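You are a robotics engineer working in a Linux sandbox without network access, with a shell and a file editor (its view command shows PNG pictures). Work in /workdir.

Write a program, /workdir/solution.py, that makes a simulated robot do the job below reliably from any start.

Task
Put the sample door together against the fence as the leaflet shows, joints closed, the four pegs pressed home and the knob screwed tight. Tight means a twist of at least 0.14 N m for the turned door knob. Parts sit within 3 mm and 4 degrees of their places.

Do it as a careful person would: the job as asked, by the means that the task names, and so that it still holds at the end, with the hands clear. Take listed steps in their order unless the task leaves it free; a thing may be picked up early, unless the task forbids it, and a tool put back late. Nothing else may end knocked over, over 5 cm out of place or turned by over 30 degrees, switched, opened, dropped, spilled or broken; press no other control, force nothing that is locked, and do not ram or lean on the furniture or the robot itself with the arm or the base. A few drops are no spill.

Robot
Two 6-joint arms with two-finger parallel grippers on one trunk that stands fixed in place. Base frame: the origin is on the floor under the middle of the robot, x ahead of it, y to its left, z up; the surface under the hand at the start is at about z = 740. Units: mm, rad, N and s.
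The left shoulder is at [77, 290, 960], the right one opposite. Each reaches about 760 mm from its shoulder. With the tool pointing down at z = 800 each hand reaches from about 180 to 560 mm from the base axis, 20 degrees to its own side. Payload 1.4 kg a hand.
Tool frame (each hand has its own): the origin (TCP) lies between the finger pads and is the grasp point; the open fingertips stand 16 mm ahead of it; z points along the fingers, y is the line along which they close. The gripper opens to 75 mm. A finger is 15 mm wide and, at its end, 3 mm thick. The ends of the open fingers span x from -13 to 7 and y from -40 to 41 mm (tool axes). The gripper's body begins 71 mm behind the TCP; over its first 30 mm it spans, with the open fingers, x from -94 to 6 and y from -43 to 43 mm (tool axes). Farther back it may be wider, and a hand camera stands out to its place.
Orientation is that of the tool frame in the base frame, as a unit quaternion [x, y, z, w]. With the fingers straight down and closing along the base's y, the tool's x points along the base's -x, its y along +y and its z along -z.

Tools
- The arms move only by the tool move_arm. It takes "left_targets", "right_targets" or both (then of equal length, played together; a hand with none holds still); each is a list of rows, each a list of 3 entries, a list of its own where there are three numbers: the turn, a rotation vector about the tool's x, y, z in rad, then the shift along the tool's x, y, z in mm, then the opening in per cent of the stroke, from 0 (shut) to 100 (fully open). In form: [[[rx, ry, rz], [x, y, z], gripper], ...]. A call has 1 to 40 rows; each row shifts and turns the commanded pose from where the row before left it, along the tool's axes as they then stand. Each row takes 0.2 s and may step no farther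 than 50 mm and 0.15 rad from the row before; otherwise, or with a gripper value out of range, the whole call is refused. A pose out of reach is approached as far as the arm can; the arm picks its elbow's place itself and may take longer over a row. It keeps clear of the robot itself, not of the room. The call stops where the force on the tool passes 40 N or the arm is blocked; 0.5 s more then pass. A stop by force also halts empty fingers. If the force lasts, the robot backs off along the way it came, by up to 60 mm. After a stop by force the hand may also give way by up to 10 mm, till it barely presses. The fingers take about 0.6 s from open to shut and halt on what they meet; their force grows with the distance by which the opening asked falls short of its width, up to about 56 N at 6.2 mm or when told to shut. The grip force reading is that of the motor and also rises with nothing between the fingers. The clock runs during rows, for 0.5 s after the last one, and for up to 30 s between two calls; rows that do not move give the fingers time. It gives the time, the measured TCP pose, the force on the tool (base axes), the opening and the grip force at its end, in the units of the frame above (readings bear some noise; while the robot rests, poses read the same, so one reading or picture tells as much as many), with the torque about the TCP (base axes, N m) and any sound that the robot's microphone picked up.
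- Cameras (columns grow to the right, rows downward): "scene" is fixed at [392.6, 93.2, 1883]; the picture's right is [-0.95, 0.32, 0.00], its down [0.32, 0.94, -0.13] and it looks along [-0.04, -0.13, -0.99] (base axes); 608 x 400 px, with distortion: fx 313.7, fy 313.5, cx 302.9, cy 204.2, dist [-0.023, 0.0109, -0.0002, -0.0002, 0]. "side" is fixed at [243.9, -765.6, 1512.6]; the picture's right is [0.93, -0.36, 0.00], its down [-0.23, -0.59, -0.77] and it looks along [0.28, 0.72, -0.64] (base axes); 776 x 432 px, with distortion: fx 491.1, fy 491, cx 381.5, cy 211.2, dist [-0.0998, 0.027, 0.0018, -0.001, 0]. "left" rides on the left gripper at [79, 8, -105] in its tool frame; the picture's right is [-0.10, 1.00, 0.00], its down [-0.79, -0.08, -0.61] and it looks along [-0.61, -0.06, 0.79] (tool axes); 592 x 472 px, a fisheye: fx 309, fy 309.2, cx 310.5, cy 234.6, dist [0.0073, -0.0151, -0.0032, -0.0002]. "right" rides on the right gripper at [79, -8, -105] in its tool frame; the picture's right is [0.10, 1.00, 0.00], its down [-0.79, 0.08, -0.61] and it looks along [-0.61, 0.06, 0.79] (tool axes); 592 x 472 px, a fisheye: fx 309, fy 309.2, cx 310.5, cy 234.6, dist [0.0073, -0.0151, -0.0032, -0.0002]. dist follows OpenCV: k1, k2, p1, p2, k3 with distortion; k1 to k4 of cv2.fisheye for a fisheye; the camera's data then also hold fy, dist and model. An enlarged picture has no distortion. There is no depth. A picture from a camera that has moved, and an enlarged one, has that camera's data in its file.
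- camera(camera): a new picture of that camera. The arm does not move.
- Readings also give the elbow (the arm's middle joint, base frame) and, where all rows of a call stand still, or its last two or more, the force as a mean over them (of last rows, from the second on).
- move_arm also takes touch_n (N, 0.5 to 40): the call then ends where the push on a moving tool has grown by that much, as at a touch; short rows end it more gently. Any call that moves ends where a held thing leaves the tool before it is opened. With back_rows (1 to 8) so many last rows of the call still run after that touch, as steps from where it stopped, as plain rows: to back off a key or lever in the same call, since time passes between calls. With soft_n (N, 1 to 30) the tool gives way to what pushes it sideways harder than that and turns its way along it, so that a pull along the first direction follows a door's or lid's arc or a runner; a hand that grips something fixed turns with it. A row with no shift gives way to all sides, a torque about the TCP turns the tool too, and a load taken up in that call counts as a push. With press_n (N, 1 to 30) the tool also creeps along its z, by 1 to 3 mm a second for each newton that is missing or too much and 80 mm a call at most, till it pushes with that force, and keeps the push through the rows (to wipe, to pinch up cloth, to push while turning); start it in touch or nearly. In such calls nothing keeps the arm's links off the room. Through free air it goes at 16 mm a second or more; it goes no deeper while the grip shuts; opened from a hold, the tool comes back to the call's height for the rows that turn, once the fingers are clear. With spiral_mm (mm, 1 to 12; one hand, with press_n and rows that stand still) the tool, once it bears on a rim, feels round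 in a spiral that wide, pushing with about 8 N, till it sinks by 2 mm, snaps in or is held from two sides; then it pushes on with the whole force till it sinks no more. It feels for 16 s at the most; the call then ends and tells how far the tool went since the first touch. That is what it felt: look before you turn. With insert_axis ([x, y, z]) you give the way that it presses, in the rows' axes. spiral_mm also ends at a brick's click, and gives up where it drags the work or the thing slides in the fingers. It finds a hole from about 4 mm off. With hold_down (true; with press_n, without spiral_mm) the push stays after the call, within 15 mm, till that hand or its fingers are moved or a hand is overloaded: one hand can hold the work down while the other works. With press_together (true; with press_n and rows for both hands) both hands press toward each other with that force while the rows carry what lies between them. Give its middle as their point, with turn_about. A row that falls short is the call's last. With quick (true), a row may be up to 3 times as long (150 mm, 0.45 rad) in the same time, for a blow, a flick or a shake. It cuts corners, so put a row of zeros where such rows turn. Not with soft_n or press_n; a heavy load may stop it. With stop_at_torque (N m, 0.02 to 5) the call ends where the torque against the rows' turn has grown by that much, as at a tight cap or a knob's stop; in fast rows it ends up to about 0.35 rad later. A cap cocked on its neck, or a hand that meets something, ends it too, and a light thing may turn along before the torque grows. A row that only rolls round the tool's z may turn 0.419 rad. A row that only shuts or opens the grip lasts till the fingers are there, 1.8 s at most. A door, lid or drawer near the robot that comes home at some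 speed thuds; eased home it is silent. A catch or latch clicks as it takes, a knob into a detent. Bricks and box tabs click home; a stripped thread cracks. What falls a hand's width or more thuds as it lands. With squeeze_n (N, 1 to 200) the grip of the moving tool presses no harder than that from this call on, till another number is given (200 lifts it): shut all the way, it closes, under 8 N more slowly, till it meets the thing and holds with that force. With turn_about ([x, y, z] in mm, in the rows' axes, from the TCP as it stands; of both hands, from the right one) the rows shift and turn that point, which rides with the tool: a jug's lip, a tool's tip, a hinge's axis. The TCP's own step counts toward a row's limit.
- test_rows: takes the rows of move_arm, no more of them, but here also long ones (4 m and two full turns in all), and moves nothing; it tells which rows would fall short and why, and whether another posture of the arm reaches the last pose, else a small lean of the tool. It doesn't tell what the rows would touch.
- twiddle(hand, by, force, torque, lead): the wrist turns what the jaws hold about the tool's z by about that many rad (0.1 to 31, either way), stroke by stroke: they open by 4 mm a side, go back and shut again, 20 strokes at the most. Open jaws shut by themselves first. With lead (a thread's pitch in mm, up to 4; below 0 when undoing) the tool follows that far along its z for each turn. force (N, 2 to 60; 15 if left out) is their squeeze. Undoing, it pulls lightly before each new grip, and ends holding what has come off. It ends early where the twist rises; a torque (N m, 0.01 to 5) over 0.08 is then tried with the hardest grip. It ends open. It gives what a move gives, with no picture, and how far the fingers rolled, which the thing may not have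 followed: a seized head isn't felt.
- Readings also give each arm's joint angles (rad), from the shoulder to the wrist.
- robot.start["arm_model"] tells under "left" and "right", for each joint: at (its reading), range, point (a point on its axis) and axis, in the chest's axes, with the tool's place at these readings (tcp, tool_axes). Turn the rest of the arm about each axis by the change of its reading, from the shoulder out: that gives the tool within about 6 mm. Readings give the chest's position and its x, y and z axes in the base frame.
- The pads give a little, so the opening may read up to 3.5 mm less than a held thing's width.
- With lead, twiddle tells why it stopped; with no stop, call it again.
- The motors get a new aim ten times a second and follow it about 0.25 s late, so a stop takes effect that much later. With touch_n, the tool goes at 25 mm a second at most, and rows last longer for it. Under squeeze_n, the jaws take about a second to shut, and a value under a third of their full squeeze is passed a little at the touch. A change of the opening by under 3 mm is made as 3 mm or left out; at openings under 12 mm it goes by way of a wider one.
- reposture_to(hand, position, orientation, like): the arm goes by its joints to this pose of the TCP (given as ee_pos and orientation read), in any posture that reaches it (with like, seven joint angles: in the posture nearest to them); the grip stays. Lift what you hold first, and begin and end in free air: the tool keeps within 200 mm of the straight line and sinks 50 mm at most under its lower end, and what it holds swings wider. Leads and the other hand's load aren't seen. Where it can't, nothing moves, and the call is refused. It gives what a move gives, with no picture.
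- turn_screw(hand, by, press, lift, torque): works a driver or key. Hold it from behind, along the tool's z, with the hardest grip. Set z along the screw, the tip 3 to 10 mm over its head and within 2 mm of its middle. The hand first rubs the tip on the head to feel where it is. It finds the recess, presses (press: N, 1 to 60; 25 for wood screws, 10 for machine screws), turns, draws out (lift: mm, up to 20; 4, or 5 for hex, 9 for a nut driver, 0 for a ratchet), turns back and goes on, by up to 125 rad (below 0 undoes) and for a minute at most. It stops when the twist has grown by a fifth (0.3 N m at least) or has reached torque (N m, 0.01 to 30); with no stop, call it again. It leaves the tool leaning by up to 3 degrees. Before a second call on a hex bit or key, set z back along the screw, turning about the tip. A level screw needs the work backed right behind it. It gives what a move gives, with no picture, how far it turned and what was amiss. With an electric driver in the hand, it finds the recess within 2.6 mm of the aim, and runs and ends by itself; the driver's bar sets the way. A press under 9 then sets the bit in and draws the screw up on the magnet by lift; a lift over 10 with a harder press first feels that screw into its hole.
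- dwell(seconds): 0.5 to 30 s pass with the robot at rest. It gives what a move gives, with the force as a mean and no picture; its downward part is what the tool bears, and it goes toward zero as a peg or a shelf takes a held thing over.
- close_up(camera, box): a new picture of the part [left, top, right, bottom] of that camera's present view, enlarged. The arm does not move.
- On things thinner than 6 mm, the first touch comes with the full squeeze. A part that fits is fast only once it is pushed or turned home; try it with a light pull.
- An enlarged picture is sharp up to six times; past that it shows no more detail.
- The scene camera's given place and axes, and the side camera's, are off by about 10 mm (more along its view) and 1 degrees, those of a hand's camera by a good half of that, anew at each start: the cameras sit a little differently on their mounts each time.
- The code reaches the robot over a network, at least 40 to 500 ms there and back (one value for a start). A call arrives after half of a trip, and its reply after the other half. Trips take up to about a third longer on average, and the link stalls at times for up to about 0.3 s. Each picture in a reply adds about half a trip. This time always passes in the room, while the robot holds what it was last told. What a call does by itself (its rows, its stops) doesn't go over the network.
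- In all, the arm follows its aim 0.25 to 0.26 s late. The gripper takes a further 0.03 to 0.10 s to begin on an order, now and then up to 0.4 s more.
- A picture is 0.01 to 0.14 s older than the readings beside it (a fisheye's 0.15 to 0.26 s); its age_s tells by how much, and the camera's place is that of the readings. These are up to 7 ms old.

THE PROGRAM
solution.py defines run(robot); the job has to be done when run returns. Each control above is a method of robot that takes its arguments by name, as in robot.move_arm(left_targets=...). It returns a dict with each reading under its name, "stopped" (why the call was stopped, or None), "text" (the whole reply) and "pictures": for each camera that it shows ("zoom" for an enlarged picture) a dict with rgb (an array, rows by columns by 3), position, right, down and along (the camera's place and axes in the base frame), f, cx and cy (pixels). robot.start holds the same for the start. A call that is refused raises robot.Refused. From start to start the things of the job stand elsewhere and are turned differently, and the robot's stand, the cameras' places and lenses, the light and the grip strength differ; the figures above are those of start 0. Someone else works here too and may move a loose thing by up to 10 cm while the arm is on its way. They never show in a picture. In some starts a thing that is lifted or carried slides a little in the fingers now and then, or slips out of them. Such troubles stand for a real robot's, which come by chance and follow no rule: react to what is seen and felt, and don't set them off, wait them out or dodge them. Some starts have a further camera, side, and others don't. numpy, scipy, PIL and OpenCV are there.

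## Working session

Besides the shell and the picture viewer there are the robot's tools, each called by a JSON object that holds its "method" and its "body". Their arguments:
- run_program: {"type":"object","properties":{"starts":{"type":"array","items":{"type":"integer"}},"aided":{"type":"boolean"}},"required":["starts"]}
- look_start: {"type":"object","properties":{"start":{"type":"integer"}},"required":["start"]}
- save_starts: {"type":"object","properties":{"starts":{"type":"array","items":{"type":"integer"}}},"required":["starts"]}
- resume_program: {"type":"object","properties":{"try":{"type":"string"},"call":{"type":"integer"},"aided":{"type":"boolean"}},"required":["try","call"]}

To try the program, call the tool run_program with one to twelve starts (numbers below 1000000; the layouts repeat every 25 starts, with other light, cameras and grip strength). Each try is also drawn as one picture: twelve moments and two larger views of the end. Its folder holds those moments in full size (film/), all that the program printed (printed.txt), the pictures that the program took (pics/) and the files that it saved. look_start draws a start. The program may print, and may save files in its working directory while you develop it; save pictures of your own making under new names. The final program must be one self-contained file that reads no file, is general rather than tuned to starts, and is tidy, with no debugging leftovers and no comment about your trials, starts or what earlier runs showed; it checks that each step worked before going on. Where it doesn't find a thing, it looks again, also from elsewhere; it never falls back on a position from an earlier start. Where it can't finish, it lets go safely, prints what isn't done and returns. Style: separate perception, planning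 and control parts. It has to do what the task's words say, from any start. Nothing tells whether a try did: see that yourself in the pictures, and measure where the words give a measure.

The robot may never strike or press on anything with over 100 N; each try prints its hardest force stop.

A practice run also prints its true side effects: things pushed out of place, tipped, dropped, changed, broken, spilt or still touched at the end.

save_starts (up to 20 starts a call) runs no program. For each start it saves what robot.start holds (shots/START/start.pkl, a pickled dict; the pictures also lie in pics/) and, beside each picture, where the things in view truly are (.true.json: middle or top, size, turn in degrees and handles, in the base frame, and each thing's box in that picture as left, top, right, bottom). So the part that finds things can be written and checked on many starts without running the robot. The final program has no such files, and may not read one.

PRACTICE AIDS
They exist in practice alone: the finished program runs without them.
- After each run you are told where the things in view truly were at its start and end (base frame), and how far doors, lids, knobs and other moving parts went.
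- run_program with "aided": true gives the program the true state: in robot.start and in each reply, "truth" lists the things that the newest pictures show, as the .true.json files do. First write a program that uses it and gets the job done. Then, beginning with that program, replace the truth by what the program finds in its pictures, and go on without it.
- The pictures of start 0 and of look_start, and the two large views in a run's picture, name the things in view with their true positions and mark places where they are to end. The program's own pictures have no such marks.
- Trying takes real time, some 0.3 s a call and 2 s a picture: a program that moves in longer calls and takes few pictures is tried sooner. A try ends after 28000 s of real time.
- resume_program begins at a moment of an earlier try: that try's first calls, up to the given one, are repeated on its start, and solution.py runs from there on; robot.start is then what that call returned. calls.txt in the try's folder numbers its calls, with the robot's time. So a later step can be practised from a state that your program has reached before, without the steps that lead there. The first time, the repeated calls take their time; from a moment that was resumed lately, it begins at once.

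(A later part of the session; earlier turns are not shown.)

{"method": "run_program", "body": {"starts": [721,702,709,711,700,701,704,705,707,712,716,718], "aided": true}}

```text
start 721: the program ran to its end; ended at 1857 s after 933 calls; force stops 0; side effects: none; picture: runs/052_start721/film.png
truly, at the start (base frame, mm): tongued stile middle [394.0, -375.0, 771.0], turned 90.0 degrees; tenoned rail middle [550.0, -285.0, 766.0], turned -90.0 degrees; tenoned rail middle [550.0, -360.0, 766.0], turned -90.0 degrees; tongued board middle [400.0, 225.0, 766.0], turned -90.0 degrees; tongued board middle [474.0, 225.0, 766.0], turned -90.0 degrees; tongued board middle [548.0, 225.0, 766.0], turned -90.0 degrees; tongued board middle [622.0, 225.0, 766.0], turned -90.0 degrees; walnut peg middle [515.0, -455.0, 776.0], turned 0.0 degrees; walnut peg middle [553.0, -455.0, 776.0], turned 0.0 degrees; walnut peg middle [591.0, -455.0, 776.0], turned 0.0 degrees; walnut peg middle [629.0, -455.0, 776.0], turned 0.0 degrees; turned door knob middle [460.0, -455.0, 771.0], turned 0.0 degrees; sample door kit board middle [510.0, -80.0, 755.0], turned -90.0 degrees; grooved stile middle [622.0, -80.0, 766.0], turned -90.0 degrees
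truly, at the end (base frame, mm): tongued stile middle [442.0, -80.0, 771.0], turned 90.0 degrees; tenoned rail middle [530.0, 31.0, 766.0], turned 90.0 degrees; tenoned rail middle [531.0, -191.0, 766.0], turned -90.0 degrees; tongued board middle [587.0, -79.0, 766.0], turned -90.0 degrees; tongued board middle [551.0, -79.0, 766.0], turned -90.0 degrees; tongued board middle [515.0, -80.0, 766.0], turned -90.0 degrees; tongued board middle [479.0, -80.0, 766.0], turned -90.0 degrees; walnut peg middle [617.0, -189.0, 777.0], turned 29.0 degrees; walnut peg middle [616.0, 31.0, 777.0], turned 45.0 degrees; walnut peg middle [446.0, -190.0, 777.0], turned 31.0 degrees; walnut peg middle [444.0, 30.0, 777.0], turned 54.0 degrees; turned door knob middle [439.0, -80.0, 789.0], turned 161.0 degrees
While laying the right rail: injected: the held thing left the tool.
While laying board 2: the left arm stopped short: stopped in row 6 (left hand): the held thing left the tool; the commanded pose is now the measured one.
While laying board 4: injected: the held thing left the tool.
While laying the tongued stile: injected: the held thing left the tool.
While laying the tongued stile: injected: the held thing left the tool.
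While pressing peg 2 home: the peg hasn't snapped in.
The door is finished.
real 2674 s, cpu 180 s, looks 186

start 702: the program ran to its end; ended at 1551 s after 837 calls; force stops 0; side effects: none; picture: runs/052_start702/film.png
truly, at the start (base frame, mm): tongued stile middle [364.0, -322.0, 771.0], turned -94.0 degrees; tenoned rail middle [550.0, -235.0, 766.0], turned -90.0 degrees; tenoned rail middle [550.0, -310.0, 766.0], turned -90.0 degrees; tongued board middle [391.0, 231.0, 766.0], turned -82.0 degrees; tongued board middle [474.0, 275.0, 766.0], turned -90.0 degrees; tongued board middle [548.0, 275.0, 766.0], turned -90.0 degrees; tongued board middle [622.0, 275.0, 766.0], turned -90.0 degrees; walnut peg middle [515.0, -405.0, 776.0], turned 0.0 degrees; walnut peg middle [553.0, -405.0, 776.0], turned 0.0 degrees; walnut peg middle [591.0, -405.0, 776.0], turned 0.0 degrees; walnut peg middle [629.0, -405.0, 776.0], turned 0.0 degrees; turned door knob middle [431.0, -370.0, 771.0], turned -124.0 degrees; sample door kit board middle [510.0, -30.0, 755.0], turned -90.0 degrees; grooved stile middle [622.0, -30.0, 766.0], turned -90.0 degrees
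truly, at the end (base frame, mm): tongued stile middle [443.0, -29.0, 771.0], turned 90.0 degrees; tenoned rail middle [531.0, 82.0, 766.0], turned 90.0 degrees; tenoned rail middle [531.0, -141.0, 766.0], turned -90.0 degrees; tongued board middle [588.0, -29.0, 766.0], turned -90.0 degrees; tongued board middle [552.0, -29.0, 766.0], turned -90.0 degrees; tongued board middle [516.0, -29.0, 766.0], turned -90.0 degrees; tongued board middle [480.0, -29.0, 766.0], turned -90.0 degrees; walnut peg middle [617.0, -140.0, 777.0], turned 30.0 degrees; walnut peg middle [617.0, 80.0, 777.0], turned 108.0 degrees; walnut peg middle [446.0, -139.0, 777.0], turned 34.0 degrees; walnut peg middle [446.0, 81.0, 777.0], turned 56.0 degrees; turned door knob middle [440.0, -29.0, 789.0], turned 96.0 degrees
While pressing peg 2 home: injected: the held thing left the tool.
While screwing the knob tight: injected: the held thing left the tool.
While screwing the knob tight: injected: the held thing left the tool.
The door is finished.
real 2313 s, cpu 197 s, looks 182

start 709: the program ran to its end; ended at 1696 s after 897 calls; force stops 0; side effects: none; picture: runs/052_start709/film.png
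truly, at the start (base frame, mm): tongued stile middle [394.0, -325.0, 771.0], turned 90.0 degrees; tenoned rail middle [550.0, -235.0, 766.0], turned -90.0 degrees; tenoned rail middle [550.0, -310.0, 766.0], turned -90.0 degrees; tongued board middle [400.0, 275.0, 766.0], turned -90.0 degrees; tongued board middle [474.0, 275.0, 766.0], turned -90.0 degrees; tongued board middle [560.0, 277.0, 766.0], turned 95.0 degrees; tongued board middle [622.0, 275.0, 766.0], turned -90.0 degrees; walnut peg middle [515.0, -405.0, 776.0], turned 0.0 degrees; walnut peg middle [553.0, -405.0, 776.0], turned 0.0 degrees; walnut peg middle [591.0, -405.0, 776.0], turned 0.0 degrees; walnut peg middle [629.0, -405.0, 776.0], turned 0.0 degrees; turned door knob middle [457.0, -381.0, 771.0], turned 119.0 degrees
truly, at the end (base frame, mm): tongued stile middle [442.0, -30.0, 771.0], turned 90.0 degrees; tenoned rail middle [531.0, 82.0, 766.0], turned 90.0 degrees; tenoned rail middle [531.0, -140.0, 766.0], turned -90.0 degrees; tongued board middle [587.0, -29.0, 766.0], turned -90.0 degrees; tongued board middle [551.0, -29.0, 766.0], turned -90.0 degrees; tongued board middle [515.0, -29.0, 766.0], turned -90.0 degrees; tongued board middle [479.0, -29.0, 766.0], turned -90.0 degrees; walnut peg middle [617.0, -139.0, 777.0], turned 30.0 degrees; walnut peg middle [617.0, 81.0, 777.0], turned 109.0 degrees; walnut peg middle [446.0, -140.0, 777.0], turned 34.0 degrees; walnut peg middle [446.0, 80.0, 777.0], turned 56.0 degrees; turned door knob middle [440.0, -30.0, 789.0], turned -81.0 degrees
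While laying the left rail: injected: the held thing left the tool.
While laying board 1: injected: the held thing left the tool.
While laying board 1: injected: the held thing left the tool.
The door is finished.
real 2423 s, cpu 162 s, looks 185

start 711: the program ran to its end; ended at 1376 s after 753 calls; force stops 0; side effects: none; picture: runs/052_start711/film.png
truly, at the start (base frame, mm): tongued stile middle [344.0, -325.0, 771.0], turned 90.0 degrees; tenoned rail middle [500.0, -235.0, 766.0], turned -90.0 degrees; tenoned rail middle [500.0, -310.0, 766.0], turned -90.0 degrees; tongued board middle [350.0, 275.0, 766.0], turned -90.0 degrees; tongued board middle [424.0, 275.0, 766.0], turned -90.0 degrees; tongued board middle [498.0, 275.0, 766.0], turned -90.0 degrees; tongued board middle [572.0, 275.0, 766.0], turned -90.0 degrees; walnut peg middle [465.0, -405.0, 776.0], turned 0.0 degrees; walnut peg middle [503.0, -405.0, 776.0], turned 0.0 degrees; walnut peg middle [541.0, -405.0, 776.0], turned 0.0 degrees; walnut peg middle [579.0, -405.0, 776.0], turned 0.0 degrees; turned door knob middle [413.0, -386.0, 771.0], turned -163.0 degrees; sample door kit board middle [460.0, -30.0, 755.0], turned -90.0 degrees; grooved stile middle [572.0, -30.0, 766.0], turned -90.0 degrees
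truly, at the end (base frame, mm): tongued stile middle [392.0, -29.0, 771.0], turned 90.0 degrees; tenoned rail middle [481.0, 82.0, 766.0], turned 90.0 degrees; tenoned rail middle [481.0, -140.0, 766.0], turned -90.0 degrees; tongued board middle [537.0, -28.0, 766.0], turned -90.0 degrees; tongued board middle [501.0, -29.0, 766.0], turned -90.0 degrees; tongued board middle [465.0, -29.0, 766.0], turned -90.0 degrees; tongued board middle [429.0, -29.0, 766.0], turned -90.0 degrees; walnut peg middle [567.0, -139.0, 777.0], turned 33.0 degrees; walnut peg middle [567.0, 81.0, 777.0], turned 50.0 degrees; walnut peg middle [396.0, -139.0, 777.0], turned 38.0 degrees; walnut peg middle [396.0, 81.0, 777.0], turned 62.0 degrees; turned door knob middle [390.0, -29.0, 789.0], turned 1.0 degrees
While pressing peg 4 home: injected: the held thing left the tool.
The door is finished.
real 2065 s, cpu 141 s, looks 159

start 700: the program ran to its end; ended at 1716 s after 980 calls; force stops 0; side effects: none; picture: runs/052_start700/film.png
truly, at the start (base frame, mm): tongued stile middle [344.0, -275.0, 771.0], turned 90.0 degrees; tenoned rail middle [500.0, -185.0, 766.0], turned -90.0 degrees; tenoned rail middle [600.0, -297.0, 766.0], turned -94.0 degrees; tongued board middle [350.0, 325.0, 766.0], turned -90.0 degrees; tongued board middle [424.0, 325.0, 766.0], turned -90.0 degrees; tongued board middle [498.0, 325.0, 766.0], turned -90.0 degrees; tongued board middle [572.0, 325.0, 766.0], turned -90.0 degrees; walnut peg middle [465.0, -355.0, 776.0], turned 0.0 degrees; walnut peg middle [503.0, -355.0, 776.0], turned 0.0 degrees; walnut peg middle [541.0, -355.0, 776.0], turned 0.0 degrees; walnut peg middle [579.0, -355.0, 776.0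], turned 0.0 degrees; turned door knob middle [419.0, -318.0, 771.0], turned 63.0 degrees; sample door kit board middle [460.0, 20.0, 755.0], turned -90.0 degrees; grooved stile middle [572.0, 20.0, 766.0], turned -90.0 degrees
truly, at the end (base frame, mm): tongued stile middle [392.0, 20.0, 771.0], turned 90.0 degrees; tenoned rail middle [481.0, -91.0, 766.0], turned -90.0 degrees; tenoned rail middle [481.0, 131.0, 766.0], turned 90.0 degrees; tongued board middle [537.0, 21.0, 766.0], turned -90.0 degrees; tongued board middle [501.0, 21.0, 766.0], turned -90.0 degrees; tongued board middle [465.0, 21.0, 766.0], turned -90.0 degrees; tongued board middle [429.0, 20.0, 766.0], turned -90.0 degrees; walnut peg middle [567.0, -89.0, 777.0], turned 34.0 degrees; walnut peg middle [567.0, 131.0, 777.0], turned 112.0 degrees; walnut peg middle [396.0, -90.0, 777.0], turned 39.0 degrees; walnut peg middle [396.0, 130.0, 777.0], turned 62.0 degrees; turned door knob middle [390.0, 20.0, 789.0], turned -174.0 degrees
While laying the right rail: the right arm stopped short: stopped in row 6 (right hand): the held thing left the tool; the commanded pose is now the measured one.
While laying the left rail: injected: the held thing left the tool.
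While laying board 2: injected: the held thing left the tool.
While laying board 4: the left arm stopped short: stopped in row 6 (left hand): the held thing left the tool; the commanded pose is now the measured one.
While laying the tongued stile: injected: the held thing left the tool.
While laying the tongued stile: injected: the held thing left the tool.
The door is finished.
real 2579 s, cpu 181 s, looks 197

start 701: the program ran to its end; ended at 2014 s after 987 calls; force stops 0; side effects: none; picture: runs/052_start701/film.png
truly, at the start (base frame, mm): tongued stile middle [344.0, -275.0, 771.0], turned 90.0 degrees; tenoned rail middle [500.0, -185.0, 766.0], turned -90.0 degrees; tenoned rail middle [500.0, -260.0, 766.0], turned -90.0 degrees; tongued board middle [288.0, 405.0, 755.0], turned 83.0 degrees; tongued board middle [424.0, 325.0, 766.0], turned -90.0 degrees; tongued board middle [498.0, 325.0, 766.0], turned -90.0 degrees; tongued board middle [572.0, 325.0, 766.0], turned -90.0 degrees; walnut peg middle [465.0, -355.0, 776.0], turned 0.0 degrees; walnut peg middle [503.0, -355.0, 776.0], turned 0.0 degrees; walnut peg middle [541.0, -355.0, 776.0], turned 0.0 degrees; walnut peg middle [579.0, -355.0, 776.0], turned 0.0 degrees; turned door knob middle [447.0, -310.0, 771.0], turned 170.0 degrees; sample door kit board middle [460.0, 20.0, 755.0], turned -90.0 degrees; grooved stile middle [572.0, 20.0, 766.0], turned -90.0 degrees
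truly, at the end (base frame, mm): tongued stile middle [393.0, 20.0, 771.0], turned 90.0 degrees; tenoned rail middle [481.0, 131.0, 766.0], turned 90.0 degrees; tenoned rail middle [481.0, -91.0, 766.0], turned -90.0 degrees; tongued board middle [466.0, 20.0, 766.0], turned -90.0 degrees; tongued board middle [538.0, 19.0, 766.0], turned -90.0 degrees; tongued board middle [502.0, 20.0, 766.0], turned -90.0 degrees; tongued board middle [430.0, 20.0, 766.0], turned -90.0 degrees; walnut peg middle [567.0, 129.0, 777.0], turned 50.0 degrees; walnut peg middle [396.0, 130.0, 777.0], turned -13.0 degrees; walnut peg middle [396.0, -90.0, 777.0], turned -45.0 degrees; turned door knob middle [390.0, 20.0, 789.0], turned -29.0 degrees
While laying the left rail: injected: the held thing left the tool.
While pressing peg 2 home: injected: the held thing left the tool.
While pressing peg 3 home: injected: the held thing left the tool.
While pressing peg 3 home: injected: the held thing left the tool.
The door is finished.
real 2873 s, cpu 242 s, looks 208

start 704: the program ran to its end; ended at 2015 s after 1061 calls; force stops 0; side effects: none; picture: runs/052_start704/film.png
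truly, at the start (base frame, mm): tongued stile middle [387.0, -305.0, 771.0], turned 86.0 degrees; tenoned rail middle [550.0, -185.0, 766.0], turned -90.0 degrees; tenoned rail middle [563.0, -274.0, 766.0], turned -106.0 degrees; tongued board middle [400.0, 325.0, 766.0], turned -90.0 degrees; tongued board middle [474.0, 325.0, 766.0], turned -90.0 degrees; tongued board middle [548.0, 325.0, 766.0], turned -90.0 degrees; tongued board middle [622.0, 325.0, 766.0], turned -90.0 degrees; walnut peg middle [515.0, -355.0, 776.0], turned 0.0 degrees; walnut peg middle [553.0, -355.0, 776.0], turned 0.0 degrees; walnut peg middle [591.0, -355.0, 776.0], turned 0.0 degrees; walnut peg middle [629.0, -355.0, 776.0], turned 0.0 degrees; turned door knob middle [481.0, -354.0, 771.0], turned -86.0 degrees; sample door kit board middle [510.0, 20.0, 755.0], turned -90.0 degrees; grooved stile middle [622.0, 20.0, 766.0], turned -90.0 degrees
truly, at the end (base frame, mm): tongued stile middle [442.0, 19.0, 771.0], turned 90.0 degrees; tenoned rail middle [531.0, -92.0, 766.0], turned -90.0 degrees; tenoned rail middle [531.0, 130.0, 766.0], turned 90.0 degrees; tongued board middle [587.0, 18.0, 766.0], turned -90.0 degrees; tongued board middle [551.0, 18.0, 766.0], turned -90.0 degrees; tongued board middle [515.0, 18.0, 766.0], turned -90.0 degrees; tongued board middle [479.0, 19.0, 766.0], turned -90.0 degrees; walnut peg middle [617.0, -91.0, 777.0], turned 31.0 degrees; walnut peg middle [617.0, 129.0, 777.0], turned 108.0 degrees; walnut peg middle [446.0, -91.0, 777.0], turned 41.0 degrees; walnut peg middle [445.0, 129.0, 777.0], turned 58.0 degrees; turned door knob middle [440.0, 19.0, 789.0], turned 76.0 degrees
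While laying board 3: the kit doesn't show as expected in the left camera.
While laying board 4: injected: the held thing left the tool.
While laying board 4: no loose board is to be seen.
While laying board 4: no loose board is to be seen.
While laying board 4: no loose board is to be seen.
While laying the tongued stile: injected: the held thing left the tool.
While pressing peg 3 home: injected: the held thing left the tool.
While pressing peg 4 home: the peg hasn't snapped in.
The door is finished.
real 2863 s, cpu 354 s, looks 238

start 705: the program ran to its end; ended at 251 s after 126 calls; force stops 0; side effects: none; picture: runs/052_start705/film.png
truly, at the start (base frame, mm): tongued stile middle [344.0, -425.0, 771.0], turned 90.0 degrees; tenoned rail middle [500.0, -335.0, 766.0], turned -90.0 degrees; tenoned rail middle [604.0, -425.0, 766.0], turned 106.0 degrees; tongued board middle [314.0, 223.0, 766.0], turned -75.0 degrees; tongued board middle [424.0, 175.0, 766.0], turned -90.0 degrees; tongued board middle [490.0, 156.0, 766.0], turned -93.0 degrees; tongued board middle [572.0, 175.0, 766.0], turned -90.0 degrees; walnut peg middle [465.0, -505.0, 776.0], turned 0.0 degrees; walnut peg middle [503.0, -505.0, 776.0], turned 0.0 degrees; walnut peg middle [541.0, -505.0, 776.0], turned 0.0 degrees; walnut peg middle [579.0, -505.0, 776.0], turned 0.0 degrees; turned door knob middle [429.0, -444.0, 771.0], turned -123.0 degrees; sample door kit board middle [460.0, -130.0, 755.0], turned -90.0 degrees; grooved stile middle [572.0, -130.0, 766.0], turned -90.0 degrees
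truly, at the end (base frame, mm): tongued stile middle [344.0, -425.0, 771.0], turned 90.0 degrees; tenoned rail middle [505.0, -318.0, 766.0], turned -77.0 degrees; tenoned rail middle [604.0, -425.0, 766.0], turned 106.0 degrees; tongued board middle [314.0, 223.0, 766.0], turned -74.0 degrees; tongued board middle [423.0, 175.0, 766.0], turned -90.0 degrees; tongued board middle [490.0, 156.0, 766.0], turned -93.0 degrees; tongued board middle [571.0, 175.0, 766.0], turned -90.0 degrees; walnut peg middle [465.0, -505.0, 776.0], turned 0.0 degrees; walnut peg middle [503.0, -505.0, 776.0], turned 0.0 degrees; walnut peg middle [541.0, -505.0, 776.0], turned 0.0 degrees; walnut peg middle [579.0, -505.0, 776.0], turned 0.0 degrees; turned door knob middle [429.0, -444.0, 771.0], turned -123.0 degrees
truly, parts that move: brown carton left bottom flap turns from 90 (shut) to 0 (open) degrees: 0 at the start, 0 to 0 on the way, 0 at the end
While laying the right rail: injected: the held thing left the tool.
While bringing the frame back to the fence: no hand can push it the right way.
While bringing the frame back to the fence: no hand can push it the right way.
While bringing the frame back to the fence: no hand can push it the right way.
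While bringing the frame back to the fence: no hand can push it the right way.
While bringing the frame back to the fence: no hand can push it the right way.
While bringing the frame back to the fence: no hand can push it the right way.
While bringing the frame back to the fence: no hand can push it the right way.
While bringing the frame back to the fence: no hand can push it the right way.
While bringing the frame back to the fence: no hand can push it the right way.
Not done: bringing the frame back to the fence and the steps after it.
real 537 s, cpu 167 s, looks 10

start 707: the program ran to its end; ended at 1687 s after 860 calls; force stops 0; side effects: none; picture: runs/052_start707/film.png
truly, at the start (base frame, mm): tongued stile middle [394.0, -375.0, 771.0], turned 90.0 degrees; tenoned rail middle [550.0, -285.0, 766.0], turned -90.0 degrees; tenoned rail middle [550.0, -360.0, 766.0], turned -90.0 degrees; tongued board middle [370.0, 223.0, 766.0], turned -107.0 degrees; tongued board middle [474.0, 225.0, 766.0], turned -90.0 degrees; tongued board middle [548.0, 225.0, 766.0], turned -90.0 degrees; tongued board middle [622.0, 225.0, 766.0], turned -90.0 degrees; walnut peg middle [515.0, -455.0, 776.0], turned 0.0 degrees; walnut peg middle [553.0, -455.0, 776.0], turned 0.0 degrees; walnut peg middle [591.0, -455.0, 776.0], turned 0.0 degrees; walnut peg middle [629.0, -455.0, 776.0], turned 0.0 degrees; turned door knob middle [493.0, -492.0, 771.0], turned 75.0 degrees; sample door kit board middle [510.0, -80.0, 755.0], turned -90.0 degrees; grooved stile middle [622.0, -80.0, 766.0], turned -90.0 degrees
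truly, at the end (base frame, mm): tongued stile middle [443.0, -80.0, 771.0], turned 90.0 degrees; tenoned rail middle [531.0, 32.0, 766.0], turned 90.0 degrees; tenoned rail middle [531.0, -191.0, 766.0], turned -90.0 degrees; tongued board middle [588.0, -79.0, 766.0], turned -90.0 degrees; tongued board middle [552.0, -79.0, 766.0], turned -90.0 degrees; tongued board middle [516.0, -79.0, 766.0], turned -90.0 degrees; tongued board middle [480.0, -79.0, 766.0], turned -90.0 degrees; walnut peg middle [617.0, -190.0, 777.0], turned 30.0 degrees; walnut peg middle [617.0, 30.0, 777.0], turned 46.0 degrees; walnut peg middle [446.0, -190.0, 777.0], turned 34.0 degrees; walnut peg middle [446.0, 30.0, 777.0], turned -123.0 degrees; turned door knob middle [440.0, -80.0, 789.0], turned -87.0 degrees
While laying the tongued stile: injected: the held thing left the tool.
While laying the tongued stile: injected: the held thing left the tool.
While pressing peg 3 home: injected: the held thing left the tool.
While pressing peg 4 home: injected: the held thing left the tool.
The door is finished.
real 2429 s, cpu 199 s, looks 184

start 712: the program ran to its end; ended at 2056 s after 920 calls; force stops 0; side effects: none; picture: runs/052_start712/film.png
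truly, at the start (base frame, mm): tongued stile middle [348.0, -283.0, 767.0], turned -79.0 degrees; tenoned rail middle [550.0, -135.0, 766.0], turned -90.0 degrees; tenoned rail middle [550.0, -210.0, 766.0], turned -90.0 degrees; tongued board middle [400.0, 375.0, 766.0], turned -90.0 degrees; tongued board middle [453.0, 413.0, 766.0], turned -90.0 degrees; tongued board middle [548.0, 375.0, 766.0], turned -90.0 degrees; tongued board middle [622.0, 375.0, 766.0], turned -90.0 degrees; walnut peg middle [515.0, -305.0, 776.0], turned 0.0 degrees; walnut peg middle [553.0, -305.0, 776.0], turned 0.0 degrees; walnut peg middle [591.0, -305.0, 776.0], turned 0.0 degrees; walnut peg middle [629.0, -305.0, 776.0], turned 0.0 degrees; turned door knob middle [483.0, -267.0, 771.0], turned -60.0 degrees; sample door kit board middle [510.0, 70.0, 755.0], turned -90.0 degrees; grooved stile middle [622.0, 70.0, 766.0], turned -90.0 degrees
truly, at the end (base frame, mm): tongued stile middle [443.0, 70.0, 771.0], turned 90.0 degrees; tenoned rail middle [531.0, 180.0, 766.0], turned 90.0 degrees; tenoned rail middle [531.0, -42.0, 766.0], turned -90.0 degrees; tongued board middle [588.0, 70.0, 766.0], turned -90.0 degrees; tongued board middle [552.0, 70.0, 766.0], turned -90.0 degrees; tongued board middle [516.0, 69.0, 766.0], turned -90.0 degrees; tongued board middle [480.0, 69.0, 766.0], turned -90.0 degrees; walnut peg middle [617.0, 179.0, 777.0], turned 60.0 degrees; walnut peg middle [446.0, -40.0, 777.0], turned 43.0 degrees; walnut peg middle [446.0, 180.0, 777.0], turned 116.0 degrees; turned door knob middle [440.0, 70.0, 789.0], turned 117.0 degrees
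While laying the left rail: injected: the held thing left the tool.
While laying the left rail: injected: the held thing left the tool.
While laying board 1: injected: the held thing left the tool.
While clearing the tongued stile out of the way: injected: the held thing left the tool.
The door is finished.
real 2793 s, cpu 202 s, looks 199

start 716: the program ran to its end; ended at 1879 s after 980 calls; force stops 0; side effects: none; picture: runs/052_start716/film.png
truly, at the start (base frame, mm): tongued stile middle [319.0, -358.0, 771.0], turned -90.0 degrees; tenoned rail middle [500.0, -235.0, 766.0], turned -90.0 degrees; tenoned rail middle [529.0, -315.0, 766.0], turned 102.0 degrees; tongued board middle [316.0, 284.0, 766.0], turned -65.0 degrees; tongued board middle [419.0, 366.0, 766.0], turned 88.0 degrees; tongued board middle [498.0, 275.0, 766.0], turned -90.0 degrees; tongued board middle [572.0, 275.0, 766.0], turned -90.0 degrees; walnut peg middle [465.0, -405.0, 776.0], turned 0.0 degrees; walnut peg middle [503.0, -405.0, 776.0], turned 0.0 degrees; walnut peg middle [541.0, -405.0, 776.0], turned 0.0 degrees; walnut peg middle [579.0, -405.0, 776.0], turned 0.0 degrees; turned door knob middle [391.0, -376.0, 771.0], turned -142.0 degrees; sample door kit board middle [460.0, -30.0, 755.0], turned -90.0 degrees; grooved stile middle [572.0, -30.0, 766.0], turned -90.0 degrees
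truly, at the end (base frame, mm): tongued stile middle [393.0, -31.0, 771.0], turned 90.0 degrees; tenoned rail middle [481.0, -142.0, 766.0], turned -90.0 degrees; tenoned rail middle [481.0, 80.0, 766.0], turned 90.0 degrees; tongued board middle [430.0, -32.0, 766.0], turned -90.0 degrees; tongued board middle [538.0, -31.0, 766.0], turned -90.0 degrees; tongued board middle [502.0, -31.0, 766.0], turned -90.0 degrees; tongued board middle [466.0, -31.0, 766.0], turned -90.0 degrees; walnut peg middle [567.0, -141.0, 777.0], turned 34.0 degrees; walnut peg middle [567.0, 79.0, 777.0], turned 52.0 degrees; walnut peg middle [396.0, -141.0, 777.0], turned 40.0 degrees; walnut peg middle [396.0, 79.0, 777.0], turned -176.0 degrees; turned door knob middle [390.0, -31.0, 789.0], turned 16.0 degrees
While laying board 2: the left arm stopped short: stopped in row 8 (left hand): the held thing left the tool; the commanded pose is now the measured one.
While laying board 3: the left arm stopped short: stopped in row 6 (left hand): the held thing left the tool; the commanded pose is now the measured one.
While laying board 3: injected: the held thing left the tool.
While laying board 3: the left arm stopped short: stopped in row 6 (left hand): the held thing left the tool; the commanded pose is now the measured one.
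While laying the tongued stile: injected: the held thing left the tool.
While pressing peg 4 home: injected: the held thing left the tool.
While pressing peg 4 home: injected: the held thing left the tool.
The door is finished.
real 2741 s, cpu 276 s, looks 202

start 718: the program ran to its end; ended at 1715 s after 941 calls; force stops 0; side effects: none; picture: runs/052_start718/film.png
truly, at the start (base frame, mm): tongued stile middle [394.0, -275.0, 771.0], turned 90.0 degrees; tenoned rail middle [550.0, -185.0, 766.0], turned -90.0 degrees; tenoned rail middle [550.0, -260.0, 766.0], turned -90.0 degrees; tongued board middle [387.0, 402.0, 766.0], turned 90.0 degrees; tongued board middle [474.0, 325.0, 766.0], turned -90.0 degrees; tongued board middle [548.0, 325.0, 766.0], turned -90.0 degrees; tongued board middle [622.0, 325.0, 766.0], turned -90.0 degrees; walnut peg middle [515.0, -355.0, 776.0], turned 0.0 degrees; walnut peg middle [553.0, -355.0, 776.0], turned 0.0 degrees; walnut peg middle [591.0, -355.0, 776.0], turned 0.0 degrees; walnut peg middle [629.0, -355.0, 776.0], turned 0.0 degrees; turned door knob middle [467.0, -364.0, 771.0], turned 6.0 degrees; sample door kit board middle [510.0, 20.0, 755.0], turned -90.0 degrees; grooved stile middle [622.0, 20.0, 766.0], turned -90.0 degrees
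truly, at the end (base frame, mm): tongued stile middle [443.0, 19.0, 771.0], turned 90.0 degrees; tenoned rail middle [531.0, 130.0, 766.0], turned 90.0 degrees; tenoned rail middle [531.0, -92.0, 766.0], turned -90.0 degrees; tongued board middle [588.0, 18.0, 766.0], turned -90.0 degrees; tongued board middle [552.0, 18.0, 766.0], turned -90.0 degrees; tongued board middle [516.0, 18.0, 766.0], turned -90.0 degrees; tongued board middle [480.0, 19.0, 766.0], turned -90.0 degrees; walnut peg middle [617.0, -91.0, 777.0], turned 33.0 degrees; walnut peg middle [617.0, 129.0, 777.0], turned 113.0 degrees; walnut peg middle [446.0, -91.0, 777.0], turned 38.0 degrees; walnut peg middle [446.0, 129.0, 777.0], turned 60.0 degrees; turned door knob middle [440.0, 19.0, 789.0], turned 168.0 degrees
While laying the left rail: injected: the held thing left the tool.
While laying the left rail: injected: the held thing left the tool.
While laying the left rail: injected: the held thing left the tool.
While laying the tongued stile: injected: the held thing left the tool.
The door is finished.
real 2483 s, cpu 175 s, looks 197
```

```bash
cd /workdir; ls; wc -l src/*; ls runs/052_start705 | head -50
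```

```text
build.py
dev
pics
runs
shots
showtruth.py
showtruth2.py
solution.py
src
start0
truth.txt
    15 src/00_head.py
    84 src/10_geometry.py
   237 src/20_models.py
   436 src/30_vision.py
   267 src/35_search.py
   286 src/38_bench.py
   563 src/40_planning.py
   500 src/50_arm.py
   497 src/60_skills.py
   274 src/70_job.py
  3159 total
calls.txt
film
film.png
log.txt
pics
printed.txt
raw.txt
solution.py
v001.jpg
v002.jpg
v003.jpg
v004.jpg
v005.jpg
v006.jpg
v007.jpg
v008.jpg
v009.jpg
v010.jpg
```

```bash
cd /workdir; cat src/38_bench.py
```

```text
# ----------------------------------------------------------------------------
# Perception: keeping track of the bench
# ----------------------------------------------------------------------------

LIKELY_KIT = flat(485, -30, 0, TABLE_HEIGHT + KIT_HEIGHT)
LEAST_DOUBT = level_doubt(0.3, 0.12)


class Trouble(Exception):
    """A step didn't work out."""


def on_sight_line(eye, seen, before):
    """A picture hardly tells how far off a small thing is. In the hand it stays put, or it slides along its axis."""
    sight, away = unit(seen[:3, 3] - eye), before[:3, 3] - eye
    distance = sight @ away
    if np.linalg.norm(distance * sight - away) > 1.6 and abs(sight @ before[:3, 2]) < 0.9:
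        distance = np.linalg.lstsq(np.stack([sight, before[:3, 2]], axis=1), away, rcond=None)[0][0]
    return pose(eye + distance * sight, seen[:3, :3])


class Bench:
    """Where the kit and its parts are, as the cameras have shown them.

    The parts that are built in, each with its place in the finished door, make up the frame.
    """

    def __init__(self, robot):
        self.robot = robot
        self.kit = Body("kit", np.eye(4))
        self.parts = []
        self.built_in = {}
        self.ties = {}
        self.mistaken = []
        self.kit_pose = LIKELY_KIT
        self.felt = {}
        self.stale = True

    @property
    def bodies(self):
        return [self.kit] + self.parts

    def others(self, *parts):
        return [body for body in self.bodies if body not in parts]

    def of_kind(self, kind):
        return [part for part in self.parts if part.kind == kind]

    def missing(self, kind):
        return LOOSE_PARTS[kind] - len(self.of_kind(kind))

    def tie(self, part, host, place):
        """A part that sits fast on another is no longer judged by itself: it goes where its host goes."""
        self.ties[part] = host, inverse(host.pose) @ place
        self.move_tied()

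    def fuse(self, host):
        """All that is built in so far has become one piece, which goes where one of its parts goes."""
        for part, place in self.built_in.items():
            if part is not host:
                self.tie(part, host, host.pose @ inverse(self.built_in[host]) @ place)

    def move_tied(self):
        for part, (host, place) in self.ties.items():
            part.pose = host.pose @ place

    def release(self, part):
        """A part no longer counts as built in, and neither do those that came after it."""
        members = list(self.built_in)
        for member in members[members.index(part):] if part in members else ():
            del self.built_in[member]
            self.ties.pop(member, None)

    def frame(self):
        """All that is built in as one body. Its pose tells how far it is off its place."""
        stile, place = next(iter(self.built_in.items()))
        off = stile.pose @ inverse(place)
        return Body("frame", flat(*off[:2, 3], yaw_of(off)), level_doubt(1.5, 1), joined_shape(self.built_in))

    def move_frame(self, frame, tolerance):
        """Put each part that is built in where the frame has it, unless it is about there already."""
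        for part, place in self.built_in.items():
            there = flat(*frame.pose[:2, 3], yaw_of(frame.pose), part.pose[2, 3] - place[2, 3]) @ place
            if np.any(np.abs(gap(part.pose, there)) > tolerance):
                part.pose, part.doubt = there, np.maximum(part.doubt, level_doubt(1.5, 1))
        self.move_tied()

    def find_frame(self, views):
        if self.built_in:
            self.move_frame(search_frame(views, self.others(*self.built_in), self.frame()), spread(5, 4))

    @contextlib.contextmanager
    def frame_as_one(self):
        """For a while, the frame stands in for its parts."""
        frame = self.frame()
        self.parts = [part for part in self.parts if part not in self.built_in] + [frame]
        try:
            yield frame
        finally:
            self.parts = [part for part in self.parts if part is not frame] + list(self.built_in)
            self.move_frame(frame, 0)

    def unsettle(self):
        """After a push, any part of the door may have moved a little."""
        for part in self.parts:
            if abs(part.middle[1]) < 140:
                part.doubt = np.maximum(part.doubt, level_doubt(1.2, 1))

    def overview(self):
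        """Enlarged views of the kit and the table round it from the scene camera."""
        picture = self.robot.camera(camera="scene")["pictures"]["scene"]
        whole = find_kit(picture, self.kit_pose)
        if whole is None:
            raise Trouble("the kit board doesn't show in the scene camera")
        self.kit_pose = stated_pose(picture) @ inverse(whole.pose)
        views = []
        for y in (-310, 0, 310):
            corners = whole.pixels(np.array(box((-230, 190), (y - 190, y + 190), (0,)), float))
            limits = np.r_[np.maximum(corners.min(axis=0), 0), np.minimum(corners.max(axis=0), whole.size - 1)]
            picture = self.robot.close_up(camera="scene", box=[int(limit) for limit in limits])["pictures"]["zoom"]
            place = inverse(self.kit_pose) @ stated_pose(picture)
            doubt = spread(2, 0.2, 4, 0.3) * (1, 1 if y else 0.1, 1, 1, 1, 1)
            view = View(picture, place, about_origin(place, np.diag(doubt ** 2)))
            view.balance([self.kit], whole.felt)
            Fit(view, self.bodies, [self.kit], {}, (5, 4, 3, 2))
            views.append(view)
        return views

    def survey(self):
        """With both hands empty and out of the way, check the known parts and find the missing ones."""
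        views = self.overview()
        self.find_frame(views)
        known, self.parts, unsure = self.parts or [Body("grooved stile", flat(FENCE_X - 19, 0), level_doubt(2, 1))], [], []
        pegged = any(part.kind == "peg" for part in self.built_in)
        for part in known:
            view, rest = clearest(views, part.middle), [self.kit] + [other for other in known if other is not part]
            seen = part.copy(level_doubt(1.5, 1))
            if part in self.ties or pegged and part in self.built_in and part.kind in FLAT_PARTS:
                self.parts.append(part)
            elif examine(view, rest, seen)[0] > STILL_THERE:
                moved = np.linalg.norm(seen.middle - part.middle)
                part.pose = seen.pose if moved > 4 and part not in self.built_in else part.pose
                part.doubt = seen.doubt if moved > 2 else part.doubt
                self.parts.append(part)
            elif (standing_out(view, rest + [part], part) or 0) > 0.4:
                (self.parts if part in self.built_in else unsure).append(part)
            else:
                self.release(part)
        self.find_missing(views, self.mistaken)
        for part in unsure:
            if self.missing(part.kind) and not any(overlap(part, other) for other in self.parts):
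                self.parts.append(part)
        self.stale = False

    def find_missing(self, views, ruled_out=()):
        for peg in pegs_in_holder():
            if self.missing("peg") and not any(overlap(peg, other) for other in [*self.parts, *ruled_out]):
                if examine(clearest(views, peg.middle), self.bodies, peg.copy(0))[0] > FOUND:
                    self.parts.append(peg)
        for kind in LOOSE_PARTS:
            if self.missing(kind):
                self.parts += search(views, self.bodies, kind, self.missing(kind), ruled_out)

    def hand_view(self, arm):
        """A picture from a hand, set where the arm's calibration has it."""
        picture = arm.picture()
        if arm.mount is None:
            rough = View(picture, arm.tool @ arm.stated_mount, None)
            rough.balance(self.bodies + hand_bodies(arm.tool, arm.opening))
            arm.mount = fit_mount(picture, arm.stated_mount, np.diag(spread(6, 0.4) ** 2), arm.opening, rough.felt)[0].pose
        camera, covariance = arm.calibration.expect(arm.joints, arm.play, arm.mount)
        view = View(picture, camera, covariance, hand_bodies(arm.tool, arm.opening))
        if arm.held:
            arm.held.pose = arm.tool @ arm.hold
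            view.riders.append(arm.held)
        view.balance(self.bodies + view.riders, self.felt.get(arm.side))
        return view

    def align(self, view, unsure):
        """Fit a hand's camera, and the parts, to its picture."""
        bodies = self.bodies + view.riders
        wanted = [body for body in bodies if body.kind not in ("fingers", "palm") and body not in self.ties]
        priors = {item: item.pose for item in [view] + wanted}
        ahead = carry(view.pose, [[0, 0, 150]])
        if pixel_doubt(view, ahead, view.pose[:3, 3], view.covariance) > 5:
            place_camera(view, bodies)
            view.balance(bodies, view.felt)
            priors.update({rider: rider.pose for rider in view.riders})
        fit = Fit(view, bodies, wanted, priors)
        for body in (body for body in unsure if body in wanted):
            alone = fit_alone(view, bodies, body, fit.priors[body])
            if alone.beats(fit, body):
                fit = Fit(view, bodies, wanted, fit.priors | {body: alone.priors[body]}, (4, 2.5, 2))
            body.pose = fit.poses[body]
        return fit

    def look(self, arm, *unsure):
        """Look through a hand's camera. This corrects the arm's calibration, the parts in view and the one held."""
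        view = self.hand_view(arm)
        unsure = [*unsure, arm.held] if arm.held else unsure
        before = {body: body.pose for body in self.parts + view.riders}
        expected, covariance = view.pose, view.covariance
        for widening in (1, 3, 8):
            view.covariance = covariance * widening ** 2
            fit = self.align(view, unsure)
            if fit.share > 0.4:
                break
            view.pose = expected
            for body, place in before.items():
                body.pose = place
        else:
            raise Trouble(f"the kit doesn't show as expected in the {arm.side} camera")
        arm.calibration.learn(view.pose, fit.covariance)
        self.felt[arm.side] = view.felt
        if arm.held:
            tool = view.pose @ inverse(arm.mount)
            if arm.held.kind in ROUND_PARTS and arm.held.doubt[2] > 1:
                arm.held.pose = on_sight_line(view.pose[:3, 3], arm.held.pose, tool @ arm.hold)
            arm.hold = inverse(tool) @ arm.held.pose
        for part in (part for part in self.parts if part not in self.ties):
            if fit.counts[part] > 100 and fit.shares[part] < 0.4:
                self.follow(view, part, fit.shares[part])
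            elif fit.shares[part] > 0.3 and is_level(part):
                part.doubt = np.maximum(fit.doubts[part], LEAST_DOUBT)
            elif not is_level(part):
                bring_to_rest(part, view.pose[:3, 3], self.others(part))
        self.move_tied()
        return view, fit

    def follow(self, view, part, share):
        """Look near by for a part that fits badly where it was. One that is built in can't have gone far by itself."""
        seen = part.copy(level_doubt(6, 3))
        score = examine(view, self.others(part), seen)[0]
        plausible = part not in self.built_in or np.linalg.norm(seen.middle - part.middle) < 5
        if plausible and score > max(FOUND, share + 0.1):
            part.pose, part.doubt = seen.pose, np.maximum(part.doubt, level_doubt(1, 0.5))
        elif share < 0.2:
            self.stale = True
            if part in self.built_in and part.kind in FLAT_PARTS:
                raise Trouble("the frame isn't where it was")

    def poses_to_test(self, part, eye):
        """A part where it is thought to be, and the other ways in which a loose one may lie there."""
        options, others = [part.copy(level_doubt(2, 1.5))], self.others(part)
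        if part.kind not in LOOSE_PARTS or part in self.built_in:
            return options
        if part.kind in ROUND_PARTS:
            stands_free = part.bottom > ground(others, part.middle) - 2
            return options + (postures(part.kind, eye, part.middle, others) if stands_free else [])
        if any(self.missing(kind) for kind in FLAT_PARTS):
            hiding = flat(*part.pose[:2, 3], yaw_of(part.pose), THICKNESS if part.bottom < 4 else 0)
            options.append(Body(part.kind, hiding, level_doubt(5, 2)))
        options += [reversed_body(option) for option in options]
        if at_the_edge(*part.middle[:2]).any():
            options += layings(part.kind, *part.middle[:2], yaw_of(part.pose), others)
        return options

    def rule_out(self, part):
        """Forget a loose peg or knob, and don't take the same spot of an overview for one again."""
        if part.kind in ROUND_PARTS and part not in self.built_in:
            self.parts.remove(part)
            self.mistaken.append(part)

    def inspect(self, arm, part):
        """Look at a part before touching it: is it there, and which way round? If not, is it near by?"""
        part.doubt = np.maximum(part.doubt, level_doubt(2, 1.5))
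        try:
            view, _ = self.look(arm, part)
        except Trouble:
            if part.bottom < -5:
                self.rule_out(part)
            raise
        others, options = self.others(part), self.poses_to_test(part, view.pose[:3, 3])
        score, seen = likeliest(view, others, options)
        if score < STILL_THERE:
            self.stale = True
            loose = part.kind in LOOSE_PARTS and part not in self.built_in
            seen = next(iter(search([view], others, part.kind, 1)), None) if loose else None
        if seen is None:
            self.rule_out(part)
            if part.kind in ROUND_PARTS:
                self.release(part)
            raise Trouble(f"the {part.kind} isn't where it was")
        if seen is not options[0]:
            part.pose, part.doubt = seen.pose, seen.doubt
```

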